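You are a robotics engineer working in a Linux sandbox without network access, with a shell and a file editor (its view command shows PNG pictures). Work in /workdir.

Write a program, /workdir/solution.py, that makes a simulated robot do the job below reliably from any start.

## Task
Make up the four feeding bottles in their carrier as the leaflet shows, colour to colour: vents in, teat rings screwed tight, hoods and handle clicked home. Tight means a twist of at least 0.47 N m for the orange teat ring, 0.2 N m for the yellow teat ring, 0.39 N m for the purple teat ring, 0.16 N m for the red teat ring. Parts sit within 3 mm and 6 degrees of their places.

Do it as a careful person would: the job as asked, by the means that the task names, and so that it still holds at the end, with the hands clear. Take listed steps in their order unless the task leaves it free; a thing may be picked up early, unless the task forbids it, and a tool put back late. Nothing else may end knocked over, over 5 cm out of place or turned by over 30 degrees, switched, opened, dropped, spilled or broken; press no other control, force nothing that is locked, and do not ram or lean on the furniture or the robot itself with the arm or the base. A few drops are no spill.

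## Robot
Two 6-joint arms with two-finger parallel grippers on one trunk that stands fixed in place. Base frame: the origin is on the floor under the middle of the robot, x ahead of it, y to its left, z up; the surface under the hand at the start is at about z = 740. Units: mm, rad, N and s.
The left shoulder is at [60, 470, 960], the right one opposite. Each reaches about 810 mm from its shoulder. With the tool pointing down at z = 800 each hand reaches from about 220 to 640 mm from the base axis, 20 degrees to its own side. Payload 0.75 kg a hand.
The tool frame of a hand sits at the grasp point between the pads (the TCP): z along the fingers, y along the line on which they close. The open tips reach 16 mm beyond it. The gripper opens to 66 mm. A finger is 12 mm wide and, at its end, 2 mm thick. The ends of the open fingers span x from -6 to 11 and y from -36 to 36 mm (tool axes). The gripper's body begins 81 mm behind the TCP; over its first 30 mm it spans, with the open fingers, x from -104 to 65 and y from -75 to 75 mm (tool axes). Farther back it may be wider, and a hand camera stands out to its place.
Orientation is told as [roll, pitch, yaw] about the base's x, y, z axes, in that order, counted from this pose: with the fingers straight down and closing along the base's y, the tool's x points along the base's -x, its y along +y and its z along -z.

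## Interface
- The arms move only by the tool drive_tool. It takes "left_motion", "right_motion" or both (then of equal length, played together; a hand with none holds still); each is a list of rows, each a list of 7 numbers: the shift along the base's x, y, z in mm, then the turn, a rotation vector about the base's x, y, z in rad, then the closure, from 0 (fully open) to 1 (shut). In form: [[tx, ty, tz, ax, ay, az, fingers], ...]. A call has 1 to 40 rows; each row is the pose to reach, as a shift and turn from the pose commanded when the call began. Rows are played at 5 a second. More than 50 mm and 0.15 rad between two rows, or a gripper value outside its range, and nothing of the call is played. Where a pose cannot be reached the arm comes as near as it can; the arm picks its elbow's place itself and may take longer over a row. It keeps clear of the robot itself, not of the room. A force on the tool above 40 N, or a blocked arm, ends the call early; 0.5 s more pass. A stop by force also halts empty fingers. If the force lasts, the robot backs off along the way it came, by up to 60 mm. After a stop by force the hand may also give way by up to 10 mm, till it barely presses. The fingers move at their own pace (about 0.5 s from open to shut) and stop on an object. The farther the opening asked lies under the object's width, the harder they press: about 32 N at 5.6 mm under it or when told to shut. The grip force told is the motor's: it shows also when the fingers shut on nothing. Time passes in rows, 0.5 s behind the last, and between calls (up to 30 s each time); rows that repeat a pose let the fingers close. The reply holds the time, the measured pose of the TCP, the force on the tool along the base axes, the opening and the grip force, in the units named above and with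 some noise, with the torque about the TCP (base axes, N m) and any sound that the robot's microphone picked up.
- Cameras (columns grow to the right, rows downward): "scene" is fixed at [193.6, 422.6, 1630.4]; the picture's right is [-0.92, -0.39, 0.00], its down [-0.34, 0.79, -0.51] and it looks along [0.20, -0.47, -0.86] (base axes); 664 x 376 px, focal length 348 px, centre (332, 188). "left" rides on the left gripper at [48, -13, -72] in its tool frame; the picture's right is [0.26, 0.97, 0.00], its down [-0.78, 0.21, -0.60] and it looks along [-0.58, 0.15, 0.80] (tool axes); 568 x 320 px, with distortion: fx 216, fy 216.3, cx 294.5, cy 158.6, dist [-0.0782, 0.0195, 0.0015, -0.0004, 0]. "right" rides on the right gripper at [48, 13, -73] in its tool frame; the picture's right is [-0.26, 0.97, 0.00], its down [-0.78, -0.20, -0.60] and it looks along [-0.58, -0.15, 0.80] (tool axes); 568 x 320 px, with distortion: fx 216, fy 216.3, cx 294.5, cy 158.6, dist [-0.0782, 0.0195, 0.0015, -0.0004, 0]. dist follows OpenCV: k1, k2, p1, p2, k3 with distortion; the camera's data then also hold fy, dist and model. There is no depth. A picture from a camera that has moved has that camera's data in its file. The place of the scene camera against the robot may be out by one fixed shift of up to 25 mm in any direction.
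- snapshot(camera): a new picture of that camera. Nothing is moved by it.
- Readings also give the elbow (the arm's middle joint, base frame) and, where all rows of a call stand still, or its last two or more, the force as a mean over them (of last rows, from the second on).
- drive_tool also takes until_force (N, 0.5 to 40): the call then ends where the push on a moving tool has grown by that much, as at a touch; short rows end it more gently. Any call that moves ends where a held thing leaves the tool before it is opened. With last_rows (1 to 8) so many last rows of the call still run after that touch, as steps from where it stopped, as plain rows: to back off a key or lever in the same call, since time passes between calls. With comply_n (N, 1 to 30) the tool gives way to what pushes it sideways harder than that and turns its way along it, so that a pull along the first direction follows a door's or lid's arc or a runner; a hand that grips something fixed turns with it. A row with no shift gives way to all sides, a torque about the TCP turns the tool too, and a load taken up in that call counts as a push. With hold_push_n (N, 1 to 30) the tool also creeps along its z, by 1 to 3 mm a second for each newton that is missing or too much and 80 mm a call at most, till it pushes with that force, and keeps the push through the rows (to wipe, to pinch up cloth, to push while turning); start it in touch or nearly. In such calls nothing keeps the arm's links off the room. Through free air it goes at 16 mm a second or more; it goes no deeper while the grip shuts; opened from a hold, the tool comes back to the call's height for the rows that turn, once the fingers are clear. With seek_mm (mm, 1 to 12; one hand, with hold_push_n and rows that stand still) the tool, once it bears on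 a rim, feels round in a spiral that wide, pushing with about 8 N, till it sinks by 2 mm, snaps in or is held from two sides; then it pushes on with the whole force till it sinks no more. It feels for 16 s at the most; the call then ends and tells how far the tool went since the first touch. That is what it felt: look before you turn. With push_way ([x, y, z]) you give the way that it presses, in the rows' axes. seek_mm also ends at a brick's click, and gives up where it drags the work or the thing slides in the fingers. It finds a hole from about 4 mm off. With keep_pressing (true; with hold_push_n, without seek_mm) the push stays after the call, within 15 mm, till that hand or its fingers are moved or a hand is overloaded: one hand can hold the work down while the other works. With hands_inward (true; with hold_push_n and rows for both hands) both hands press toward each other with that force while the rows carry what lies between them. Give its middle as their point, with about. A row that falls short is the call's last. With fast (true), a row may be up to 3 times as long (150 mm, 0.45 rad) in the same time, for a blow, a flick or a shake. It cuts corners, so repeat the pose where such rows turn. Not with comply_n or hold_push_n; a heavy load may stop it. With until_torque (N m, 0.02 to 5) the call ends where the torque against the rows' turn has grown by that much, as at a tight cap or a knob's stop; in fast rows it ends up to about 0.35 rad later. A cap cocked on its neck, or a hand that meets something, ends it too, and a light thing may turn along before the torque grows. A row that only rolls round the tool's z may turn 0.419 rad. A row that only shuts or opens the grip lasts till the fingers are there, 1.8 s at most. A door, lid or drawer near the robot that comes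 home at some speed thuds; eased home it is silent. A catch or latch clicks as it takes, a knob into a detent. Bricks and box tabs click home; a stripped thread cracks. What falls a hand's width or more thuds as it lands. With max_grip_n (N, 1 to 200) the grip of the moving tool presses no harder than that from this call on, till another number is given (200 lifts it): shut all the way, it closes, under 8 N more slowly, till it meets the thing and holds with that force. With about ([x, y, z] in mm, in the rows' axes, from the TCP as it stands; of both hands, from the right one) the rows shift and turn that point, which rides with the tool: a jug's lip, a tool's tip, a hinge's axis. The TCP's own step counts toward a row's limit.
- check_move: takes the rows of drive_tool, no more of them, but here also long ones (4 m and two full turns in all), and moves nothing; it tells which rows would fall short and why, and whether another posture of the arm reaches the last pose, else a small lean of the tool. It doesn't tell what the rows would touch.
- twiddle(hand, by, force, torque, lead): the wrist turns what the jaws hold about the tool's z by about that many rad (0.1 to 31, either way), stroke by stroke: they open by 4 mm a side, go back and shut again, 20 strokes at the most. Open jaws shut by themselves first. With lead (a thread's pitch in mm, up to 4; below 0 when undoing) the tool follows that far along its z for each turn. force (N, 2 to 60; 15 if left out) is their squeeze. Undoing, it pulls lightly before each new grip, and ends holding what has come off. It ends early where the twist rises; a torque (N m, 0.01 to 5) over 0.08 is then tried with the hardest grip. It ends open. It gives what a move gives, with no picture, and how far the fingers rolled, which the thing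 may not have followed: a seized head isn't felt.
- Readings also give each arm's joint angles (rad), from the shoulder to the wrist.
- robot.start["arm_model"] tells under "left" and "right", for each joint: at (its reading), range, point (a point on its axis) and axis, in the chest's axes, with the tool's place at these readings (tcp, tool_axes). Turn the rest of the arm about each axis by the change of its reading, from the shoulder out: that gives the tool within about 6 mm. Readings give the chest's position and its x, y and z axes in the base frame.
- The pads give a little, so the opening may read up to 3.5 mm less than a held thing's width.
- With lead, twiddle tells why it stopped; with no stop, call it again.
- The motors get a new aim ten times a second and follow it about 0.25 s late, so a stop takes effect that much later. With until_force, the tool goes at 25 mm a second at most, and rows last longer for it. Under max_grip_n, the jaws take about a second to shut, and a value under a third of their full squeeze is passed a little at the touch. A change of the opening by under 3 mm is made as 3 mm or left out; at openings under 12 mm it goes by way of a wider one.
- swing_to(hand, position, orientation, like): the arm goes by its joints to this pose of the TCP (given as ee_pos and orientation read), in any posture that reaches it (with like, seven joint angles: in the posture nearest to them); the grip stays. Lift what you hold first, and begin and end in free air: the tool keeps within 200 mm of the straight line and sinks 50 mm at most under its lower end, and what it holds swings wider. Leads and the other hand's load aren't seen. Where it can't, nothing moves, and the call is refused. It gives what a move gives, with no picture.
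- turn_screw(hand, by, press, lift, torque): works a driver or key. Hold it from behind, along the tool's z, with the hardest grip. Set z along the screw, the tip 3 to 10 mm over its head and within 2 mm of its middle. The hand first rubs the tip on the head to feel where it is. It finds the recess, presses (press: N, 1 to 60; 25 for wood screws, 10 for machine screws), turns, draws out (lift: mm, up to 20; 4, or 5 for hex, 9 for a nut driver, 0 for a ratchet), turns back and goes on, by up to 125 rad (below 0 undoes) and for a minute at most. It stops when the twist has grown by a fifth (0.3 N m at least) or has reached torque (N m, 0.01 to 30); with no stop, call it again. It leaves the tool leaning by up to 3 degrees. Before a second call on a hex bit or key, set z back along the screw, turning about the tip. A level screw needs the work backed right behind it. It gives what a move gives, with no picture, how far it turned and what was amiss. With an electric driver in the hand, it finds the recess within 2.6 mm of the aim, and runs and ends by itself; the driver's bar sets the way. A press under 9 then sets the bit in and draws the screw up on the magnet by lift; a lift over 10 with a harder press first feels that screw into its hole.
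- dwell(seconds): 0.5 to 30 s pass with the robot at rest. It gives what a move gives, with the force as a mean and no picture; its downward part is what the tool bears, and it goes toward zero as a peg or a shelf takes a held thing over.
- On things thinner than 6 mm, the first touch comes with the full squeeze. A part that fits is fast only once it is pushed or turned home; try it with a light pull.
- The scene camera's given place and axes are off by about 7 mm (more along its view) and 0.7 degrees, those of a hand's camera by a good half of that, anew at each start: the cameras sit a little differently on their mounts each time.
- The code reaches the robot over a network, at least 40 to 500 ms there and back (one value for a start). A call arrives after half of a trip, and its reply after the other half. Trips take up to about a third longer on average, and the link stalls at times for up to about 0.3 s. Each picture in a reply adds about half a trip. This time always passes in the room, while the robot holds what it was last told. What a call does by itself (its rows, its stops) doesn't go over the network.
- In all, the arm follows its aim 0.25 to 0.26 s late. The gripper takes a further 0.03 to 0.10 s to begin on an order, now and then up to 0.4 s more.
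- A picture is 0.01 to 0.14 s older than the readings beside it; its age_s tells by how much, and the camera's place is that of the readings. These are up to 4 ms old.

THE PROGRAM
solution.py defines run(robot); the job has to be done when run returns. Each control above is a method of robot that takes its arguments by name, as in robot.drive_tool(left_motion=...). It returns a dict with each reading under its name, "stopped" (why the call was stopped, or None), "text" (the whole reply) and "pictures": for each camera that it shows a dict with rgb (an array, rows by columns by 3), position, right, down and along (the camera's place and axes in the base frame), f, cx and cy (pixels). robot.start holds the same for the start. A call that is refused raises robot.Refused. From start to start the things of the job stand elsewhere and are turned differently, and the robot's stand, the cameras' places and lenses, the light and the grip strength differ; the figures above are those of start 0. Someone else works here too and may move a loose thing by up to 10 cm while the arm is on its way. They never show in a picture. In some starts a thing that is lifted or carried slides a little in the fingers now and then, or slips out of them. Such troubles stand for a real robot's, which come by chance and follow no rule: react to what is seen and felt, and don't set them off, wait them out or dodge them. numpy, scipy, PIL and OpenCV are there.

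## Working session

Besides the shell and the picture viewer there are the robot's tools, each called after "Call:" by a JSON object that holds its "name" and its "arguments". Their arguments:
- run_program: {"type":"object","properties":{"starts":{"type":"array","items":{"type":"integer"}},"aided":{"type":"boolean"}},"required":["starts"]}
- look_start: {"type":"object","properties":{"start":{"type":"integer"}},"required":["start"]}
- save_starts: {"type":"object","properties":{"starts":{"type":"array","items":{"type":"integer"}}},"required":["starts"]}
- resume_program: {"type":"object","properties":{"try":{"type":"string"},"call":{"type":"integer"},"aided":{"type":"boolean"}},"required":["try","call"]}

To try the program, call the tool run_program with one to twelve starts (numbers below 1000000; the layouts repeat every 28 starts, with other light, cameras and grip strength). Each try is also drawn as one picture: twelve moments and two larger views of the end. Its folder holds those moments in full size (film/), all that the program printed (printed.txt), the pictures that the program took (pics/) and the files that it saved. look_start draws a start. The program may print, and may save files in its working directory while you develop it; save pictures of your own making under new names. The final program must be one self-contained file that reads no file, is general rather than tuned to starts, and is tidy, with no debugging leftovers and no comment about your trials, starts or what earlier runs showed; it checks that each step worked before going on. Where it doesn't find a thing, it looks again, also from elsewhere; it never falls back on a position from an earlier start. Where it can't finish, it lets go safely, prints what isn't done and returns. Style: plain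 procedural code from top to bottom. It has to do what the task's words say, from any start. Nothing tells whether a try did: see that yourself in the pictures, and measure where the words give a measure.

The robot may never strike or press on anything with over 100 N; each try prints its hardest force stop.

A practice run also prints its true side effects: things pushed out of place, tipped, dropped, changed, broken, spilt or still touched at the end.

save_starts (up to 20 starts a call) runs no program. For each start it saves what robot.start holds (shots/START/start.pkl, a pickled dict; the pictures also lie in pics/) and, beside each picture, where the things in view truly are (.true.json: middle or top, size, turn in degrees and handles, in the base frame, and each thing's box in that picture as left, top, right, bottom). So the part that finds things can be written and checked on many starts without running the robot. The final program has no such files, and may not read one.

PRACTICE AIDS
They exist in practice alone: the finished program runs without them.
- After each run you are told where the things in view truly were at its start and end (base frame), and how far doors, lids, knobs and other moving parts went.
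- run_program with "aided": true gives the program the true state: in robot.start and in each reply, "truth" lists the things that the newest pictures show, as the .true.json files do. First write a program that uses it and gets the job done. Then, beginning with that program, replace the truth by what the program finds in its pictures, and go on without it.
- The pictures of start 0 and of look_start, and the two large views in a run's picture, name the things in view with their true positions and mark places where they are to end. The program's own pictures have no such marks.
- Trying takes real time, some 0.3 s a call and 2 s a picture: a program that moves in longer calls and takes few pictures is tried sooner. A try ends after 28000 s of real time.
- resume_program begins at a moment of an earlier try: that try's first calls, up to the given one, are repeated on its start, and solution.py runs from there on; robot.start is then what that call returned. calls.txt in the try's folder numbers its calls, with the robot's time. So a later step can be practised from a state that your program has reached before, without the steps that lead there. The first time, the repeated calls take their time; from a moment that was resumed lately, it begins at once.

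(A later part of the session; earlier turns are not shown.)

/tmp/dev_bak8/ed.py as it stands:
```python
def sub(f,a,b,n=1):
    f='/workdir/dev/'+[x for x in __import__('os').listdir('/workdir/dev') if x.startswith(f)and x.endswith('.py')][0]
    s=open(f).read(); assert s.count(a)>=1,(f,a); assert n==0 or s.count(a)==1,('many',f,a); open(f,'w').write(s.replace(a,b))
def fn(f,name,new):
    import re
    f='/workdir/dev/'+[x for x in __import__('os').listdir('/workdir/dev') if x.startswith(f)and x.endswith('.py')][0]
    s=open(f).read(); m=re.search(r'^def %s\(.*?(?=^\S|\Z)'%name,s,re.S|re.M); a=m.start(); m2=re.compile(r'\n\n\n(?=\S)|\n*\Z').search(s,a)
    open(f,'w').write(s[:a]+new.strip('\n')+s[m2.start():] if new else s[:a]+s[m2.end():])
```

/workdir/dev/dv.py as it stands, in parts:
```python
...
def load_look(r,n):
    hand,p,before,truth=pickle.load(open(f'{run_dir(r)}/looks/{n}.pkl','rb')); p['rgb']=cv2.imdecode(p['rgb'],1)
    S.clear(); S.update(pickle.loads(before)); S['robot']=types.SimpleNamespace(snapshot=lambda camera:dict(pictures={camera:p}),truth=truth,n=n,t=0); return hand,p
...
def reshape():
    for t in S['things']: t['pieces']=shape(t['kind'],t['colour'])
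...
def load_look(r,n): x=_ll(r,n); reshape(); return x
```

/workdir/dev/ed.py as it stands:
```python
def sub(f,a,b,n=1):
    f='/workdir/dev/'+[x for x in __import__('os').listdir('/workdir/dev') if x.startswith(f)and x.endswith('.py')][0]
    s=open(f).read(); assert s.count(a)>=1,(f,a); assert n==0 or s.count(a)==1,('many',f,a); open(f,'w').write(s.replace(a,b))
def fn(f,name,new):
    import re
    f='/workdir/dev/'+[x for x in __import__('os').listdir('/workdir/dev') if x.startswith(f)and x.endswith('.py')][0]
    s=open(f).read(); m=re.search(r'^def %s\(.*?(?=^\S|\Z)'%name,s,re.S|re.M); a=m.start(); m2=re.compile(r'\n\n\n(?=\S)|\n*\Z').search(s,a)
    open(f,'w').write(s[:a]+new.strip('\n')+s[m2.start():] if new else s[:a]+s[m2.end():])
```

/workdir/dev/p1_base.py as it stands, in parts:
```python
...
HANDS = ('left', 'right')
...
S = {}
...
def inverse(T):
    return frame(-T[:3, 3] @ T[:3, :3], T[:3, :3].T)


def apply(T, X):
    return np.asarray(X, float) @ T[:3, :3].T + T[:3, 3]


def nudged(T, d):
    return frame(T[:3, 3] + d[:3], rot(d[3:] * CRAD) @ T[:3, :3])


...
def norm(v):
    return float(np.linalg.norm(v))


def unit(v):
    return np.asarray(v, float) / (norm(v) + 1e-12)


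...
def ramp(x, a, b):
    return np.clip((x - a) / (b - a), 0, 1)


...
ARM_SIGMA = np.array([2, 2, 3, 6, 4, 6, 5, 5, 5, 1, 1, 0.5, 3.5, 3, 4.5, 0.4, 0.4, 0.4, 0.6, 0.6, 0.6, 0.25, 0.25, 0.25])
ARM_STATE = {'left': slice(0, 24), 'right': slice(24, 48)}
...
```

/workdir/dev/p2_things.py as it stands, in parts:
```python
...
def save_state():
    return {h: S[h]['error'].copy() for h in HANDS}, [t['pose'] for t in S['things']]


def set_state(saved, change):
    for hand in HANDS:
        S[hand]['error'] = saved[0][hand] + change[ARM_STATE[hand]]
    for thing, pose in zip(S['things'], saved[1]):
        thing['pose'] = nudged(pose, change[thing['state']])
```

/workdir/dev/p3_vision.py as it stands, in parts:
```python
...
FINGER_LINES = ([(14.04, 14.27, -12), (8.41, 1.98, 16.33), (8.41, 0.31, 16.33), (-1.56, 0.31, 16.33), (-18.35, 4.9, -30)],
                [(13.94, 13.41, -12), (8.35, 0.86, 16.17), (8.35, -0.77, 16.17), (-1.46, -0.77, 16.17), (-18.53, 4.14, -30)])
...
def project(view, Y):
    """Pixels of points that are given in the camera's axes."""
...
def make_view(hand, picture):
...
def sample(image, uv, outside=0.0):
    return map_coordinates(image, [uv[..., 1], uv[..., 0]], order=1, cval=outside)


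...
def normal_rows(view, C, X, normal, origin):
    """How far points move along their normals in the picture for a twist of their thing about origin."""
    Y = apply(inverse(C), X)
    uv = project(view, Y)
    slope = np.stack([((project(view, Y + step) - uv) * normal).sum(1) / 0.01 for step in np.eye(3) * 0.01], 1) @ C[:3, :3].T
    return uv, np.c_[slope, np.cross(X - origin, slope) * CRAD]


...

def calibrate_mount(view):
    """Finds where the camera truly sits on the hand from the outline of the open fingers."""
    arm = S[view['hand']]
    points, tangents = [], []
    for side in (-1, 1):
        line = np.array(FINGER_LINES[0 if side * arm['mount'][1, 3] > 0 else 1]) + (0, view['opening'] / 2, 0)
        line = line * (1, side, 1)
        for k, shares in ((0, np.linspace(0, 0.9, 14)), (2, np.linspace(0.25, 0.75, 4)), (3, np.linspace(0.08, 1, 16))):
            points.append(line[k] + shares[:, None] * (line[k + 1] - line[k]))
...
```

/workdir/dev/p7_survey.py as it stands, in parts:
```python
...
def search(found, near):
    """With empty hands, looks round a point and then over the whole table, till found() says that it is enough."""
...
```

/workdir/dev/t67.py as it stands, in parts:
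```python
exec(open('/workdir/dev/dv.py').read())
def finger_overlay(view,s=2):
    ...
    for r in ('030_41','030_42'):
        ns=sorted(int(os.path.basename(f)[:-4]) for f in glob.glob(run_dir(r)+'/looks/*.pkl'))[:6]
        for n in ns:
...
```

View /workdir/v/a.png

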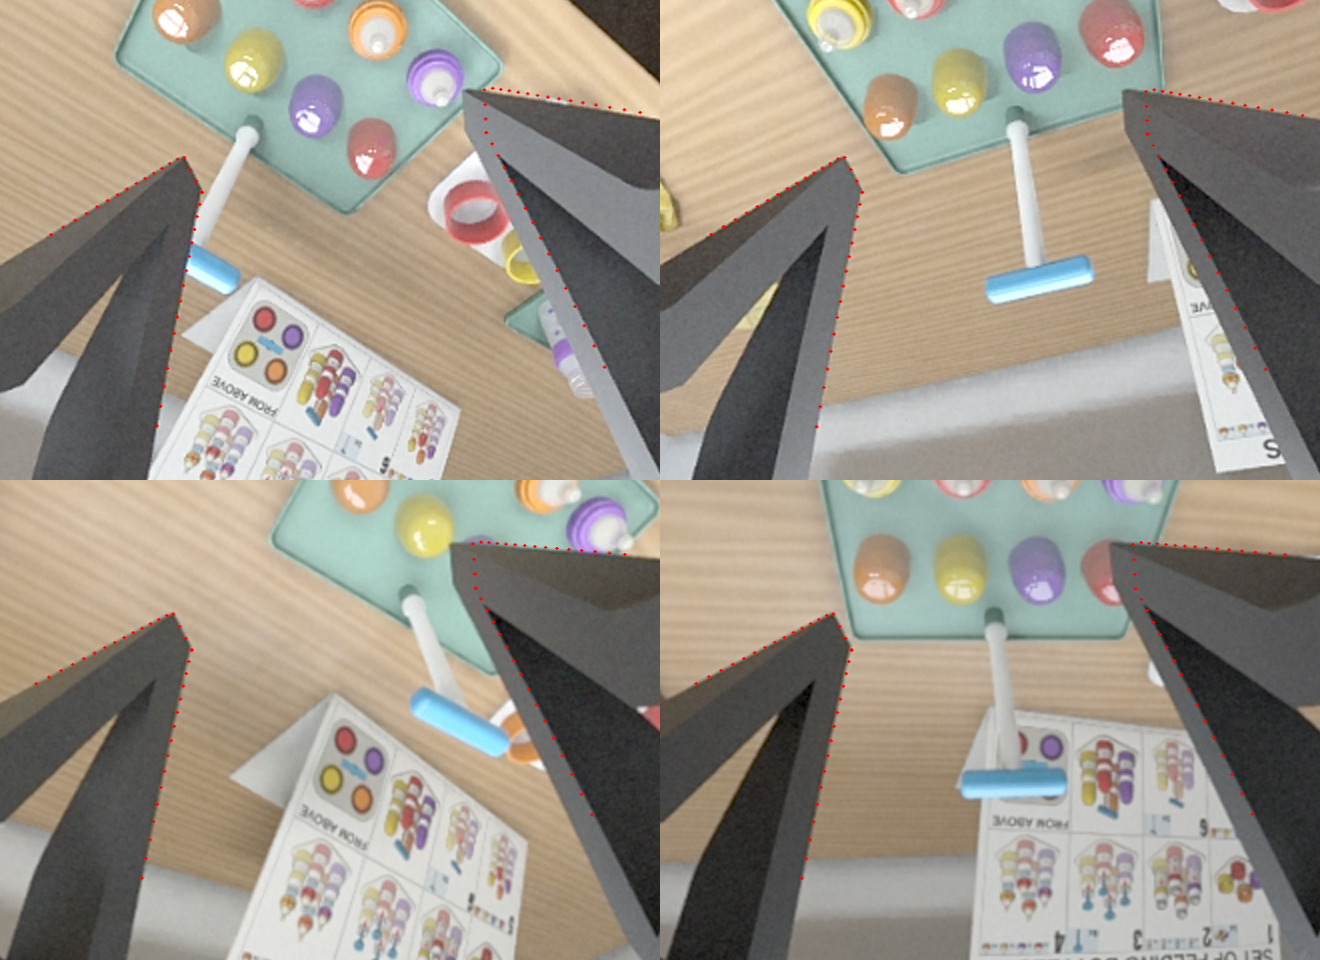

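```bash
cd /workdir/dev; cat > /tmp/e5.py <<'E'
from ed import *
fn('p3','calibrate_mount','''def calibrate_mount(view):
    """Finds where the camera truly sits on the hand from the outline of the open fingers, which are dark and without colour."""
    arm = S[view['hand']]
    points, tangents = [], []
    for side in (-1, 1):
        line = np.array(FINGER_LINES[0 if side * arm['mount'][1, 3] > 0 else 1]) + (0, view['opening'] / 2, 0)
        line = line * (1, side, 1)
        for k, shares in ((0, np.linspace(0, 0.9, 14)), (2, np.linspace(0.25, 0.75, 4)), (3, np.linspace(0.08, 1, 16))):
            points.append(line[k] + shares[:, None] * (line[k + 1] - line[k]))
            tangents.append(np.tile(-side * unit(line[k + 1] - line[k]), (len(shares), 1)))
    points, tangents = np.concatenate(points), np.concatenate(tangents)
    image = cv2.GaussianBlur(view['image'], (0, 0), 0.6)
    bright = image.max(-1)
    behind = cv2.GaussianBlur(np.maximum(ramp(bright - image.min(-1), 0.05, 0.15), ramp(bright, 0.35, 0.65)), (0, 0), 1.5)
    state = slice(ARM_STATE[view['hand']].start + 12, ARM_STATE[view['hand']].start + 18)
    P, before, change = S['P'], save_state(), np.zeros(len(S['P']))
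    to_camera = inverse(arm['mount'])
    along = project(view, apply(to_camera, points + 0.01 * tangents)) - project(view, apply(to_camera, points))
    normal = along[:, ::-1] * (1, -1) / np.linalg.norm(along, axis=1, keepdims=True)
    shifts = np.mgrid[-12:13, -12:13, -15:16:1.5].reshape(3, -1).T
    uv = project(view, apply(to_camera, points - shifts[:, None]))
    change[state][:3] = shifts[(sample(behind, uv + 3 * normal) - sample(behind, uv - 3 * normal)).sum(1).argmax()] - arm['error'][12:15]
    for reach in (4, 3, 2, 2):
        set_state(before, change)
        C = nudged(arm['mount'], arm['error'][12:18])
        uv, slope = normal_rows(view, C, points, normal, C[:3, 3])
        steps = np.arange(-reach - 3, reach + 3.01, 0.5)
        line = sample(bright, uv[:, None] + steps[None, :, None] * normal[:, None])
        k, row = np.arange(6, len(steps) - 6), np.arange(len(uv))
        best = k[((line[:, k + 1] - line[:, k - 1]) * np.exp(-0.5 * (steps[k] / reach) ** 2)).argmax(1)]
        dark, light = line[row, best - 4], line[row, best + 5]
        share = np.stack([(light - line[row, best + j]) / (light - dark + 1e-6) for j in range(-4, 6)], 1)
        offset = steps[best] - 2.25 + 0.5 * np.clip(share, 0, 1).sum(1)
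        weight = (light - dark > 0.1) / (0.1 * reach ** 2 + offset ** 2)
        J = np.zeros((len(uv), len(P)))
        J[:, state] = -slope
        H = J.T @ (J * weight[:, None])
        posterior = np.linalg.solve(np.eye(len(P)) + P @ H, P)
        change = posterior @ (H @ change + J.T @ (weight * offset))
    good = np.mean((light - dark > 0.1) & (np.abs(offset) < 0.7)) > 0.65 and norm(change[state][3:]) < 1.4
    set_state(before, change * good)
    S['P'] = (posterior + posterior.T) / 2 if good else P
    return good
''')
E
python3 - <<'E'
import re
s=open('/workdir/dev/p3_vision.py').read(); m=re.search(r'^def calibrate_mount.*',s,re.S|re.M); open('/workdir/dev/old_cal.py','w').write(m.group(0).replace('def calibrate_mount','def old_cal'))
E
PYTHONPATH=/workdir/dev python3 /tmp/e5.py; cat > t68.py <<'E'
exec(open('/workdir/dev/dv.py').read()); exec(open('/workdir/dev/old_cal.py').read())
stats=[]
for d in sorted(glob.glob('/workdir/runs/0[23][0-9]_start*')):
    r=os.path.basename(d).replace('start',''); ns=sorted(int(os.path.basename(f)[:-4]) for f in glob.glob(d+'/looks/*.pkl'))[:12]
    if len(ns)<12 or ns[0]>3: continue
    res={h:[[],[]] for h in HANDS}
    for n in ns:
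        try: hand,p=load_look(r,n)
        except Exception: continue
        v=make_view(hand,p)
        for j,f in enumerate((old_cal,calibrate_mount)):
            S[hand]['error']=np.zeros(24); S['P']=np.diag(np.r_[np.tile(ARM_SIGMA,2)**2,np.ones(len(S['P'])-48)]); t=time.process_time(); ok=f(v); t=time.process_time()-t
            if ok: res[hand][j].append(S[hand]['error'][12:18])
    for h in HANDS:
        o,w=(np.array(x).reshape(-1,6) for x in res[h]); m=np.median(w,0)
        stats.append((len(o),len(w),np.abs(o-m)[:,:3].max(initial=0),np.abs(w-m)[:,:3].max(initial=0)))
        if len(w)<5 or stats[-1][3]>.7 or np.abs(m[3:]).max()>.8 or stats[-1][2]>1.5: print(r,h,np.array(stats[-1]),m)
print(len(stats),np.mean(stats,0),t)
E
python3 t68.py
```

```text
020_0 right [6.   6.   6.68 0.23] [-6.49  4.26  4.8   0.19 -0.22 -0.08]
026_0 right [6.   6.   6.7  0.14] [-6.49  4.26  4.8   0.19 -0.22 -0.08]
026_5 left [6.   6.   0.11 0.12] [-0.08  0.98 -2.72 -0.29 -0.12  0.86]
026_5 right [6.   6.   7.35 0.14] [-0.51  2.95 -2.8   0.03  0.19  0.04]
027_10 right [6.   6.   6.87 0.09] [-4.57  3.34 -2.01  0.22 -0.47 -0.09]
027_14 right [6.   5.   7.46 0.23] [-1.72  1.8   1.84 -0.22 -0.03  0.23]
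027_2 right [6.   6.   7.25 0.17] [ 0.53  2.48  1.2  -0.11  0.26 -0.13]
027_22 right [4.   4.   0.09 0.09] [ 2.6  -1.78 -2.65  0.02  0.03  0.11]
029_0 right [6.   6.   6.75 0.19] [-6.48  4.26  4.8   0.17 -0.23 -0.08]
029_1 right [ 6.    6.   11.26  0.09] [ 7.09 -0.53 -5.58  0.24  0.26 -0.04]
029_10 right [6.   6.   6.82 0.11] [-4.56  3.33 -1.98  0.18 -0.47 -0.07]
029_11 right [6.   6.   6.7  0.14] [ 4.88  2.41 -3.76  0.27  0.25 -0.53]
029_12 left [6.   6.   6.63 0.13] [ 6.62 -1.89 -3.53 -0.19 -0.1  -0.02]
029_2 right [6.   6.   7.28 0.19] [ 0.55  2.46  1.2  -0.12  0.26 -0.15]
030_31 right [6.   6.   6.79 0.18] [ 1.85  3.99 -0.1  -0.05 -0.15 -0.03]
030_33 left [6.   6.   7.06 0.21] [ 6.12 -1.25 -2.3   0.19 -0.27 -0.35]
030_36 right [6.   6.   7.95 0.18] [-2.3   0.56 -5.41  0.64  0.09 -0.33]
030_41 right [5.   6.   6.84 0.14] [ 2.22  2.23 -0.04  0.02  0.21 -0.36]
030_42 left [6.   6.   2.18 0.13] [-7.7   4.42  6.19  0.1  -0.23 -0.43]
030_42 right [6.   6.   7.34 0.28] [-2.41  3.49 -3.24 -0.35  0.02 -0.17]
86 [5.9  5.93 1.58 0.15] 0.13741130799999723
```

```bash
cd /workdir/dev; wc -l p*.py; cat p1_base.py p2_things.py
```

```text
   209 p1_base.py
   188 p2_things.py
   401 p3_vision.py
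   200 p4_find.py
   252 p5_plan.py
   199 p6_motion.py
   108 p7_survey.py
   358 p8_carry.py
   254 p9_ring.py
   116 p9_z.py
  2285 total
"""Make up four feeding bottles in their carrier: bottles, vents, teat rings, hoods, handle.

The hand cameras fit the known shapes of the parts; one filter holds the poses of all parts together with the
errors of both arms. Lengths are in mm; in six-vectors (shift, turn) the turn is in hundredths of a radian.
"""
import os
os.environ["OPENBLAS_NUM_THREADS"] = "1"
from itertools import product
import cv2
import numpy as np
from scipy.ndimage import map_coordinates
from scipy.sparse.csgraph import dijkstra
from scipy.spatial.transform import Rotation

HANDS = ('left', 'right')
OTHER = {'left': 'right', 'right': 'left'}
JOINTS = [0, 1, 3, 4, 5, 6]
CRAD = 0.01
TABLE, TRAY = 740.0, 744.0
OPEN = 66.0
UP = np.array([0.0, 0.0, 1.0])
DOWN_TOOL = np.diag([-1.0, 1.0, -1.0])

S = {}


# ---------------------------------------------------------------- poses

def rot(v):
    return cv2.Rodrigues(np.array(v, float))[0]


def rotvec(R):
    return Rotation.from_matrix(R).as_rotvec()


def plane_turn(a, i, j):
    R = np.zeros(np.shape(a) + (3, 3))
    R[..., i, i] = R[..., j, j] = np.cos(a)
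    R[..., j, i] = np.sin(a)
    R[..., i, j] = -R[..., j, i]
    R[..., 3 - i - j, 3 - i - j] = 1
    return R


def rot_y(a):
    return plane_turn(a, 2, 0)


def rot_z(a):
    return plane_turn(a, 0, 1)


def frame(p=(0, 0, 0), R=np.eye(3)):
    T = np.zeros(np.broadcast_shapes(np.shape(p)[:-1], R.shape[:-2]) + (4, 4))
    T[..., :3, :3], T[..., :3, 3], T[..., 3, 3] = R, p, 1
    return T


def inverse(T):
    return frame(-T[:3, 3] @ T[:3, :3], T[:3, :3].T)


def apply(T, X):
    return np.asarray(X, float) @ T[:3, :3].T + T[:3, 3]


def nudged(T, d):
    return frame(T[:3, 3] + d[:3], rot(d[3:] * CRAD) @ T[:3, :3])


def shifted(T, d):
    return frame(T[..., :3, 3] + d, T[..., :3, :3])


def twist(A, B):
    """The shift and turn that lead from pose A to pose B."""
    return np.r_[B[:3, 3] - A[:3, 3], rotvec(B[:3, :3] @ A[:3, :3].T) / CRAD]


def lever(r):
    """Carries a twist over to a point that lies r away."""
    M = np.eye(6)
    M[:3, 3:] = CRAD * np.array([[0, r[2], -r[1]], [-r[2], 0, r[0]], [r[1], -r[0], 0]])
    return M


def norm(v):
    return float(np.linalg.norm(v))


def unit(v):
    return np.asarray(v, float) / (norm(v) + 1e-12)


def heading(a):
    return np.array([np.cos(a), np.sin(a), 0.0])


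def wrap(a):
    return (a + np.pi) % (2 * np.pi) - np.pi


def angle(a, b):
    return float(np.arccos(np.clip(unit(a) @ unit(b), -1, 1)))


def swing(a, b):
    """The smallest rotation that turns direction a into b."""
    axis = np.cross(a, b)
    return rot(unit(axis if norm(axis) > 1e-9 else np.cross(a, [0.6, 0.8, 0])) * angle(a, b))


def ramp(x, a, b):
    return np.clip((x - a) / (b - a), 0, 1)


# ---------------------------------------------------------------- arms

# Errors of an arm: joint zeros, its foot, the camera's mount, and what is left over near the present posture.
ARM_SIGMA = np.array([2, 2, 3, 6, 4, 6, 5, 5, 5, 1, 1, 0.5, 3.5, 3, 4.5, 0.4, 0.4, 0.4, 0.6, 0.6, 0.6, 0.25, 0.25, 0.25])
ARM_STATE = {'left': slice(0, 24), 'right': slice(24, 48)}


def read_pose(reply, hand):
    return frame(reply[hand + '_ee_pos'], Rotation.from_euler('xyz', reply[hand + '_orientation']).as_matrix() @ DOWN_TOOL)


def picture_pose(picture):
    u, _, vt = np.linalg.svd(np.array([picture['right'], picture['down'], picture['along']], float).T)
    return frame(picture['position'], u @ vt)


def make_arm(start, hand):
    model = start['arm_model'][hand]
    point, at = np.array(model['point']), model['at']
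    upper = point[3] - point[1]
    return dict(shoulder=point[1] + start['chest position'], sign=np.sign(model['axis'][0][2]),
                upper=norm(upper), fore=norm(point[5] - point[3]), tool=norm(model['tcp'] - point[5]),
                bend=angle(upper, UP) * np.sign(np.cross(UP, upper) @ model['axis'][1]) - at[1],
                limits=np.array(model['range'])[JOINTS], error=np.zeros(24), looked=None, closure=0.0, lag=np.zeros(6), mounted=0)


def links(hand, q):
    """The elbow, the wrist and the tool's axes at joint angles q."""
    arm = S[hand]
    q = np.moveaxis(q, -1, 0)
    turn = rot_z(arm['sign'] * q[0])
    forearm = turn @ rot_y(q[1] + q[2])
    elbow = arm['shoulder'] + arm['upper'] * (turn @ rot_y(q[1] + arm['bend']))[..., 2]
    R = forearm @ rot_z(arm['sign'] * q[3]) @ rot_y(q[4]) @ rot_z(arm['sign'] * q[5])
    return elbow, elbow + arm['fore'] * forearm[..., 2], R


def forward(hand, q):
    """The tool's pose that the robot reads at joint angles q."""
    _, wrist, R = links(hand, q)
    return frame(wrist + S[hand]['tool'] * R[..., 2], R)


def backward(hand, T, side):
    """The joint angles for a pose as it is read, the wrist bent to the side that this sign tells; stretched if too far."""
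    arm = S[hand]
    x, y, z = np.moveaxis(T[..., :3, 3] - arm['tool'] * T[..., :3, 2] - arm['shoulder'], -1, 0)
    u, f = arm['upper'], arm['fore']
    azimuth = np.arctan2(y, x)
    elbow = np.arccos(np.clip((x * x + y * y + z * z - u * u - f * f) / (2 * u * f), -1, 1))
    a = np.arctan2(np.hypot(x, y), z) - np.arctan2(f * np.sin(elbow), u + f * np.cos(elbow))
    M = rot_y(-a - elbow) @ rot_z(-azimuth) @ T[..., :3, :3]
    side = np.copysign(1, side)
    return np.stack([arm['sign'] * azimuth, a - arm['bend'], elbow + arm['bend'],
                     arm['sign'] * np.arctan2(side * M[..., 1, 2], side * M[..., 0, 2]),
                     side * np.arccos(np.clip(M[..., 2, 2], -1, 1)),
                     arm['sign'] * np.arctan2(side * M[..., 2, 1], -side * M[..., 2, 0])], -1)


def foot_error(hand, error):
    shoulder = frame(S[hand]['shoulder'])
    return nudged(shoulder, error[6:12]) @ inverse(shoulder)


def true_tool(hand, q, error=None):
    error = S[hand]['error'] if error is None else error
    return foot_error(hand, error) @ forward(hand, q + error[:6] * CRAD) @ nudged(np.eye(4), error[18:])


def true_camera(hand, q, error=None):
    error = S[hand]['error'] if error is None else error
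    return true_tool(hand, q, error) @ nudged(S[hand]['mount'], error[12:18])


def joints_for(hand, T, side):
    """The joint readings at which the tool truly has pose T."""
    error = S[hand]['error']
    plain = inverse(foot_error(hand, error)) @ T @ inverse(nudged(np.eye(4), error[18:]))
    return backward(hand, plain, side) - error[:6] * CRAD


def tool(hand):
    return true_tool(hand, S[hand]['q'])


def take_readings(reply):
    S['reply'] = reply
    for hand in HANDS:
        S[hand]['q'] = backward(hand, read_pose(reply, hand), reply[hand + '_joint angles'][JOINTS[4]])
        S[hand]['opening'] = reply[hand + '_opening']
    return reply


# ---------------------------------------------------------------- the things

COLOURS = ('red', 'orange', 'yellow', 'purple')
SHADES = COLOURS + ('blue', 'white', 'green', 'clear')
SOCKETS = {'yellow': (45, 45), 'orange': (-45, 45), 'purple': (-45, -45), 'red': (45, -45)}
ROW = (-99, -33, 33, 99)
ROWS = {'bottle': 50.5, 'ring': -62.0, 'hood': 22.0}
VENT_SEAT = frame((0, 0, 41.5))
RING_SEAT = frame((0, 0, 99))
HOOD_SEAT = frame((0, 0, 14))
HANDLE_SEAT = frame((0, 0, 8), rot_z(np.pi / 2))
PEGS = {'left': [(-55, y) for y in ROW], 'right': [(82, 0)]}


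def piece(profile, shades, sharp=None, place=None):
    """A body of revolution: (radius, height) corners, a shade for each side, and the corners that give clean edges."""
    profile = np.array(profile, float)
    shades = [shades] * (len(profile) - 1) if isinstance(shades, str) else shades
    return dict(profile=profile, shades=np.array([SHADES.index(s) for s in shades]),
                sharp=range(len(profile)) if sharp is None else sharp, place=np.eye(4) if place is None else place)


def shape(kind, colour):
    if kind == 'socket':
        return [piece([(29.5, 5), (29.7, 30), (31.4, 36), (27.3, 36), (25.8, 30), (25.6, 5)], colour, [2, 3])]
    if kind == 'carrier':
        sockets = [dict(shape('socket', c)[0], place=frame((*xy, 0))) for c, xy in SOCKETS.items()]
        return sockets + [piece([(10, 4), (10, 36), (5.5, 36), (5.5, 10)], 'white', [])]
    if kind == 'bottle':
        return [piece([(0, 0), (25, 0), (25, 60.5), (24.6, 82.2), (18, 97), (18, 112), (0, 112)],
                      ['clear', 'clear', colour, 'clear', 'clear', 'clear'], [2, 3])]
    if kind == 'vent':
        return [piece([(0, 0), (4.6, 0), (4.65, 58.5), (13.45, 63.6), (13.5, 70.6), (17.45, 70.6), (17.7, 74.5), (0, 74.5)], 'blue')]
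    if kind == 'ring':
        return [piece([(0, 0), (24.15, 0), (23.8, 12.2), (20.8, 12.4), (20.6, 18.4), (19.9, 19.2), (15, 21.5)], colour, [1, 2, 4, 5]),
                piece([(16, 20), (15, 32), (7, 41), (7, 54), (0, 57)], 'clear', [])]
    if kind == 'hood':
        return [piece([(0, 0), (22.95, 0), (22.8, 20), (22.4, 25.6), (19.6, 38.4), (17.7, 42.7), (14.2, 46), (7.8, 47.7), (0, 48.1)], colour)]
    if kind == 'tray':
        return [piece([(8.5, 0), (8.5, 36), (0, 36)], 'green', [], frame((*xy, 0))) for xy in PEGS[colour]]
    rod = [(0, -37), (3.6, -35.9), (5.7, -31.8), (5.7, 31.8), (3.6, 35.9), (0, 37)]
    bar = [piece(rod, 'blue', place=frame((x, 0, 187 + z), swing(UP, (0, 1, 0)))) for x, z in product((-2.3, 2.3), repeat=2)]
    return bar + [piece([(0, 0), (5, 0), (5, 36), (10, 36), (10, 41), (7.2, 46), (7.2, 180)], 'white', [5, 6])]


def cylinder(r, a, b):
    """A row of: middle, axis, radius, half length, rounding."""
    a, b = (np.array(p if np.ndim(p) else (0, 0, p), float) for p in (a, b))
    return np.r_[(a + b) / 2, unit(b - a), r, norm(b - a) / 2, 0]


def bulk(kind, colour):
    """The room that a thing takes up."""
    if kind == 'carrier':
        parts = [(31.5, (*xy, 0), (*xy, 36)) for xy in SOCKETS.values()] + [(10, 0, 36), (105, 0, 5)]
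    elif kind == 'tray':
        corners = [(108, 138, 6), (-108, 138, 6), (-108, -138, 6), (108, -138, 6)]
        parts = [(9, (*xy, 0), (*xy, 36)) for xy in PEGS[colour]] + [(4, corners[k - 1], corners[k]) for k in range(4)]
    else:
        parts = {'bottle': [(25, 0, 85), (22.5, 85, 92), (19.5, 92, 112)], 'vent': [(5, 0, 60), (14, 60, 71), (18, 71, 74.5)],
                 'ring': [(23.8, 0, 14), (21, 14, 22), (16, 22, 36), (8, 36, 57)], 'hood': [(23, 0, 30), (21, 30, 42), (16, 42, 48)],
                 'handle': [(7.5, 0, 181), (10, 36, 42), (8.5, (0, -36, 187), (0, 36, 187))]}[kind]
    return np.array([cylinder(*part) for part in parts])


def standing(xy, yaw=0.0):
    """How unsure the pose of a thing that stands on something is."""
    return np.array([xy, xy, 0.3, 0.3, 0.3, yaw])


def add_thing(kind, colour, pose, sigma):
    n = len(S['P'])
    free = [k for k in range(48, n + 1, 6) if all(t['state'].start != k for t in S['things'])][0]
    S['P'] = np.pad(S['P'], (0, 6 * (free == n)))
    thing = dict(kind=kind, colour=colour, state=slice(free, free + 6), pieces=shape(kind, colour), bulk=bulk(kind, colour),
                 name=colour + ' ' + kind if colour else kind, support=0.0, shown=False, lost=False, home=False, misses=0,
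                 turned=0.0, resisted=False)
    S['things'].append(thing)
    put(thing, None, pose, sigma)
    return thing


def drop_thing(thing):
    S['things'] = [t for t in S['things'] if t is not thing]


def things(kind, colour=None):
    return [t for t in S['things'] if t['kind'] == kind and colour in (None, t['colour'])]


def the(kind, colour=None):
    return next(iter(things(kind, colour)), None)


def among(thing, some):
    return any(thing is t for t in some)


def riders(on):
    return [t for t in S['things'] if t['on'] is on or (on in HANDS and t['on'] == on)]


def family(thing):
    return [thing] + [t for rider in riders(thing) for t in family(rider)]


def part_on(thing, kind):
    return next((t for t in riders(thing) if t['kind'] == kind), None)


def root_of(thing):
    return root_of(thing['on']) if isinstance(thing['on'], dict) else thing


def held_by(hand):
    return next(iter(riders(hand)), None)


def base_pose(on):
    return np.eye(4) if on is None else tool(on) if on in HANDS else where(on)


def where(thing):
    return base_pose(thing['on']) @ thing['pose']


def floor_under(X):
    """The height of the table or the tray under points."""
    on_tray = [(np.abs(apply(inverse(where(tray)), X)[..., :2]) < (112, 142)).all(-1) for tray in things('tray')]
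    return np.where(np.any(on_tray, 0), TRAY, TABLE) if on_tray else TRAY


def put(thing, on, pose, sigma):
    """From now on the thing is at this pose and rides on a hand, on another thing or on nothing."""
    thing['on'], thing['pose'] = on, inverse(base_pose(on)) @ pose
    S['P'][thing['state'], :] = 0
    S['P'][:, thing['state']] = 0
    loosen(thing, sigma)


def loosen(thing, sigma):
    """Adds doubt about a thing's pose; sigma is told along the axes of what it rides on, and a held thing turns about the grip."""
    M = lever(thing['pose'][:3, 3] * (thing['on'] in HANDS))
    S['P'][thing['state'], thing['state']] += M @ np.diag(np.square(sigma)) @ M.T


def lose(thing):
    """A thing that has fallen is kept out of sight, far under its last place, till it is found again."""
    for part in riders(thing) if part_on(thing, 'ring') is None else ():
        lose(part)
    put(thing, None, frame((*where(thing)[:2, 3], 0)), standing(30))
    thing.update(lost=True, home=False, turned=0.0, resisted=False)


def arm_jacobian(pose_of, hand, q):
    error = S[hand]['error']
    T = pose_of(hand, q, error)
    J = np.zeros((6, len(S['P'])))
    for k, step in enumerate(np.eye(24) * 1e-3):
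        D = pose_of(hand, q, error + step)
        W = D[:3, :3] @ T[:3, :3].T
        J[:, ARM_STATE[hand].start + k] = np.r_[D[:3, 3] - T[:3, 3], np.array([W[2, 1], W[0, 2], W[1, 0]]) / CRAD] / 1e-3
    return J


def thing_jacobian(thing):
    on = thing['on']
    base = base_pose(on)
    if on is None:
        J = np.zeros((6, len(S['P'])))
    else:
        J = arm_jacobian(true_tool, on, S[on]['q']) if on in HANDS else thing_jacobian(on)
        J = lever(base[:3, :3] @ thing['pose'][:3, 3]) @ J
    J[:, thing['state']] = np.kron(np.eye(2), base[:3, :3])
    return J


def save_state():
    return {h: S[h]['error'].copy() for h in HANDS}, [t['pose'] for t in S['things']]


def set_state(saved, change):
    for hand in HANDS:
        S[hand]['error'] = saved[0][hand] + change[ARM_STATE[hand]]
    for thing, pose in zip(S['things'], saved[1]):
        thing['pose'] = nudged(pose, change[thing['state']])
```

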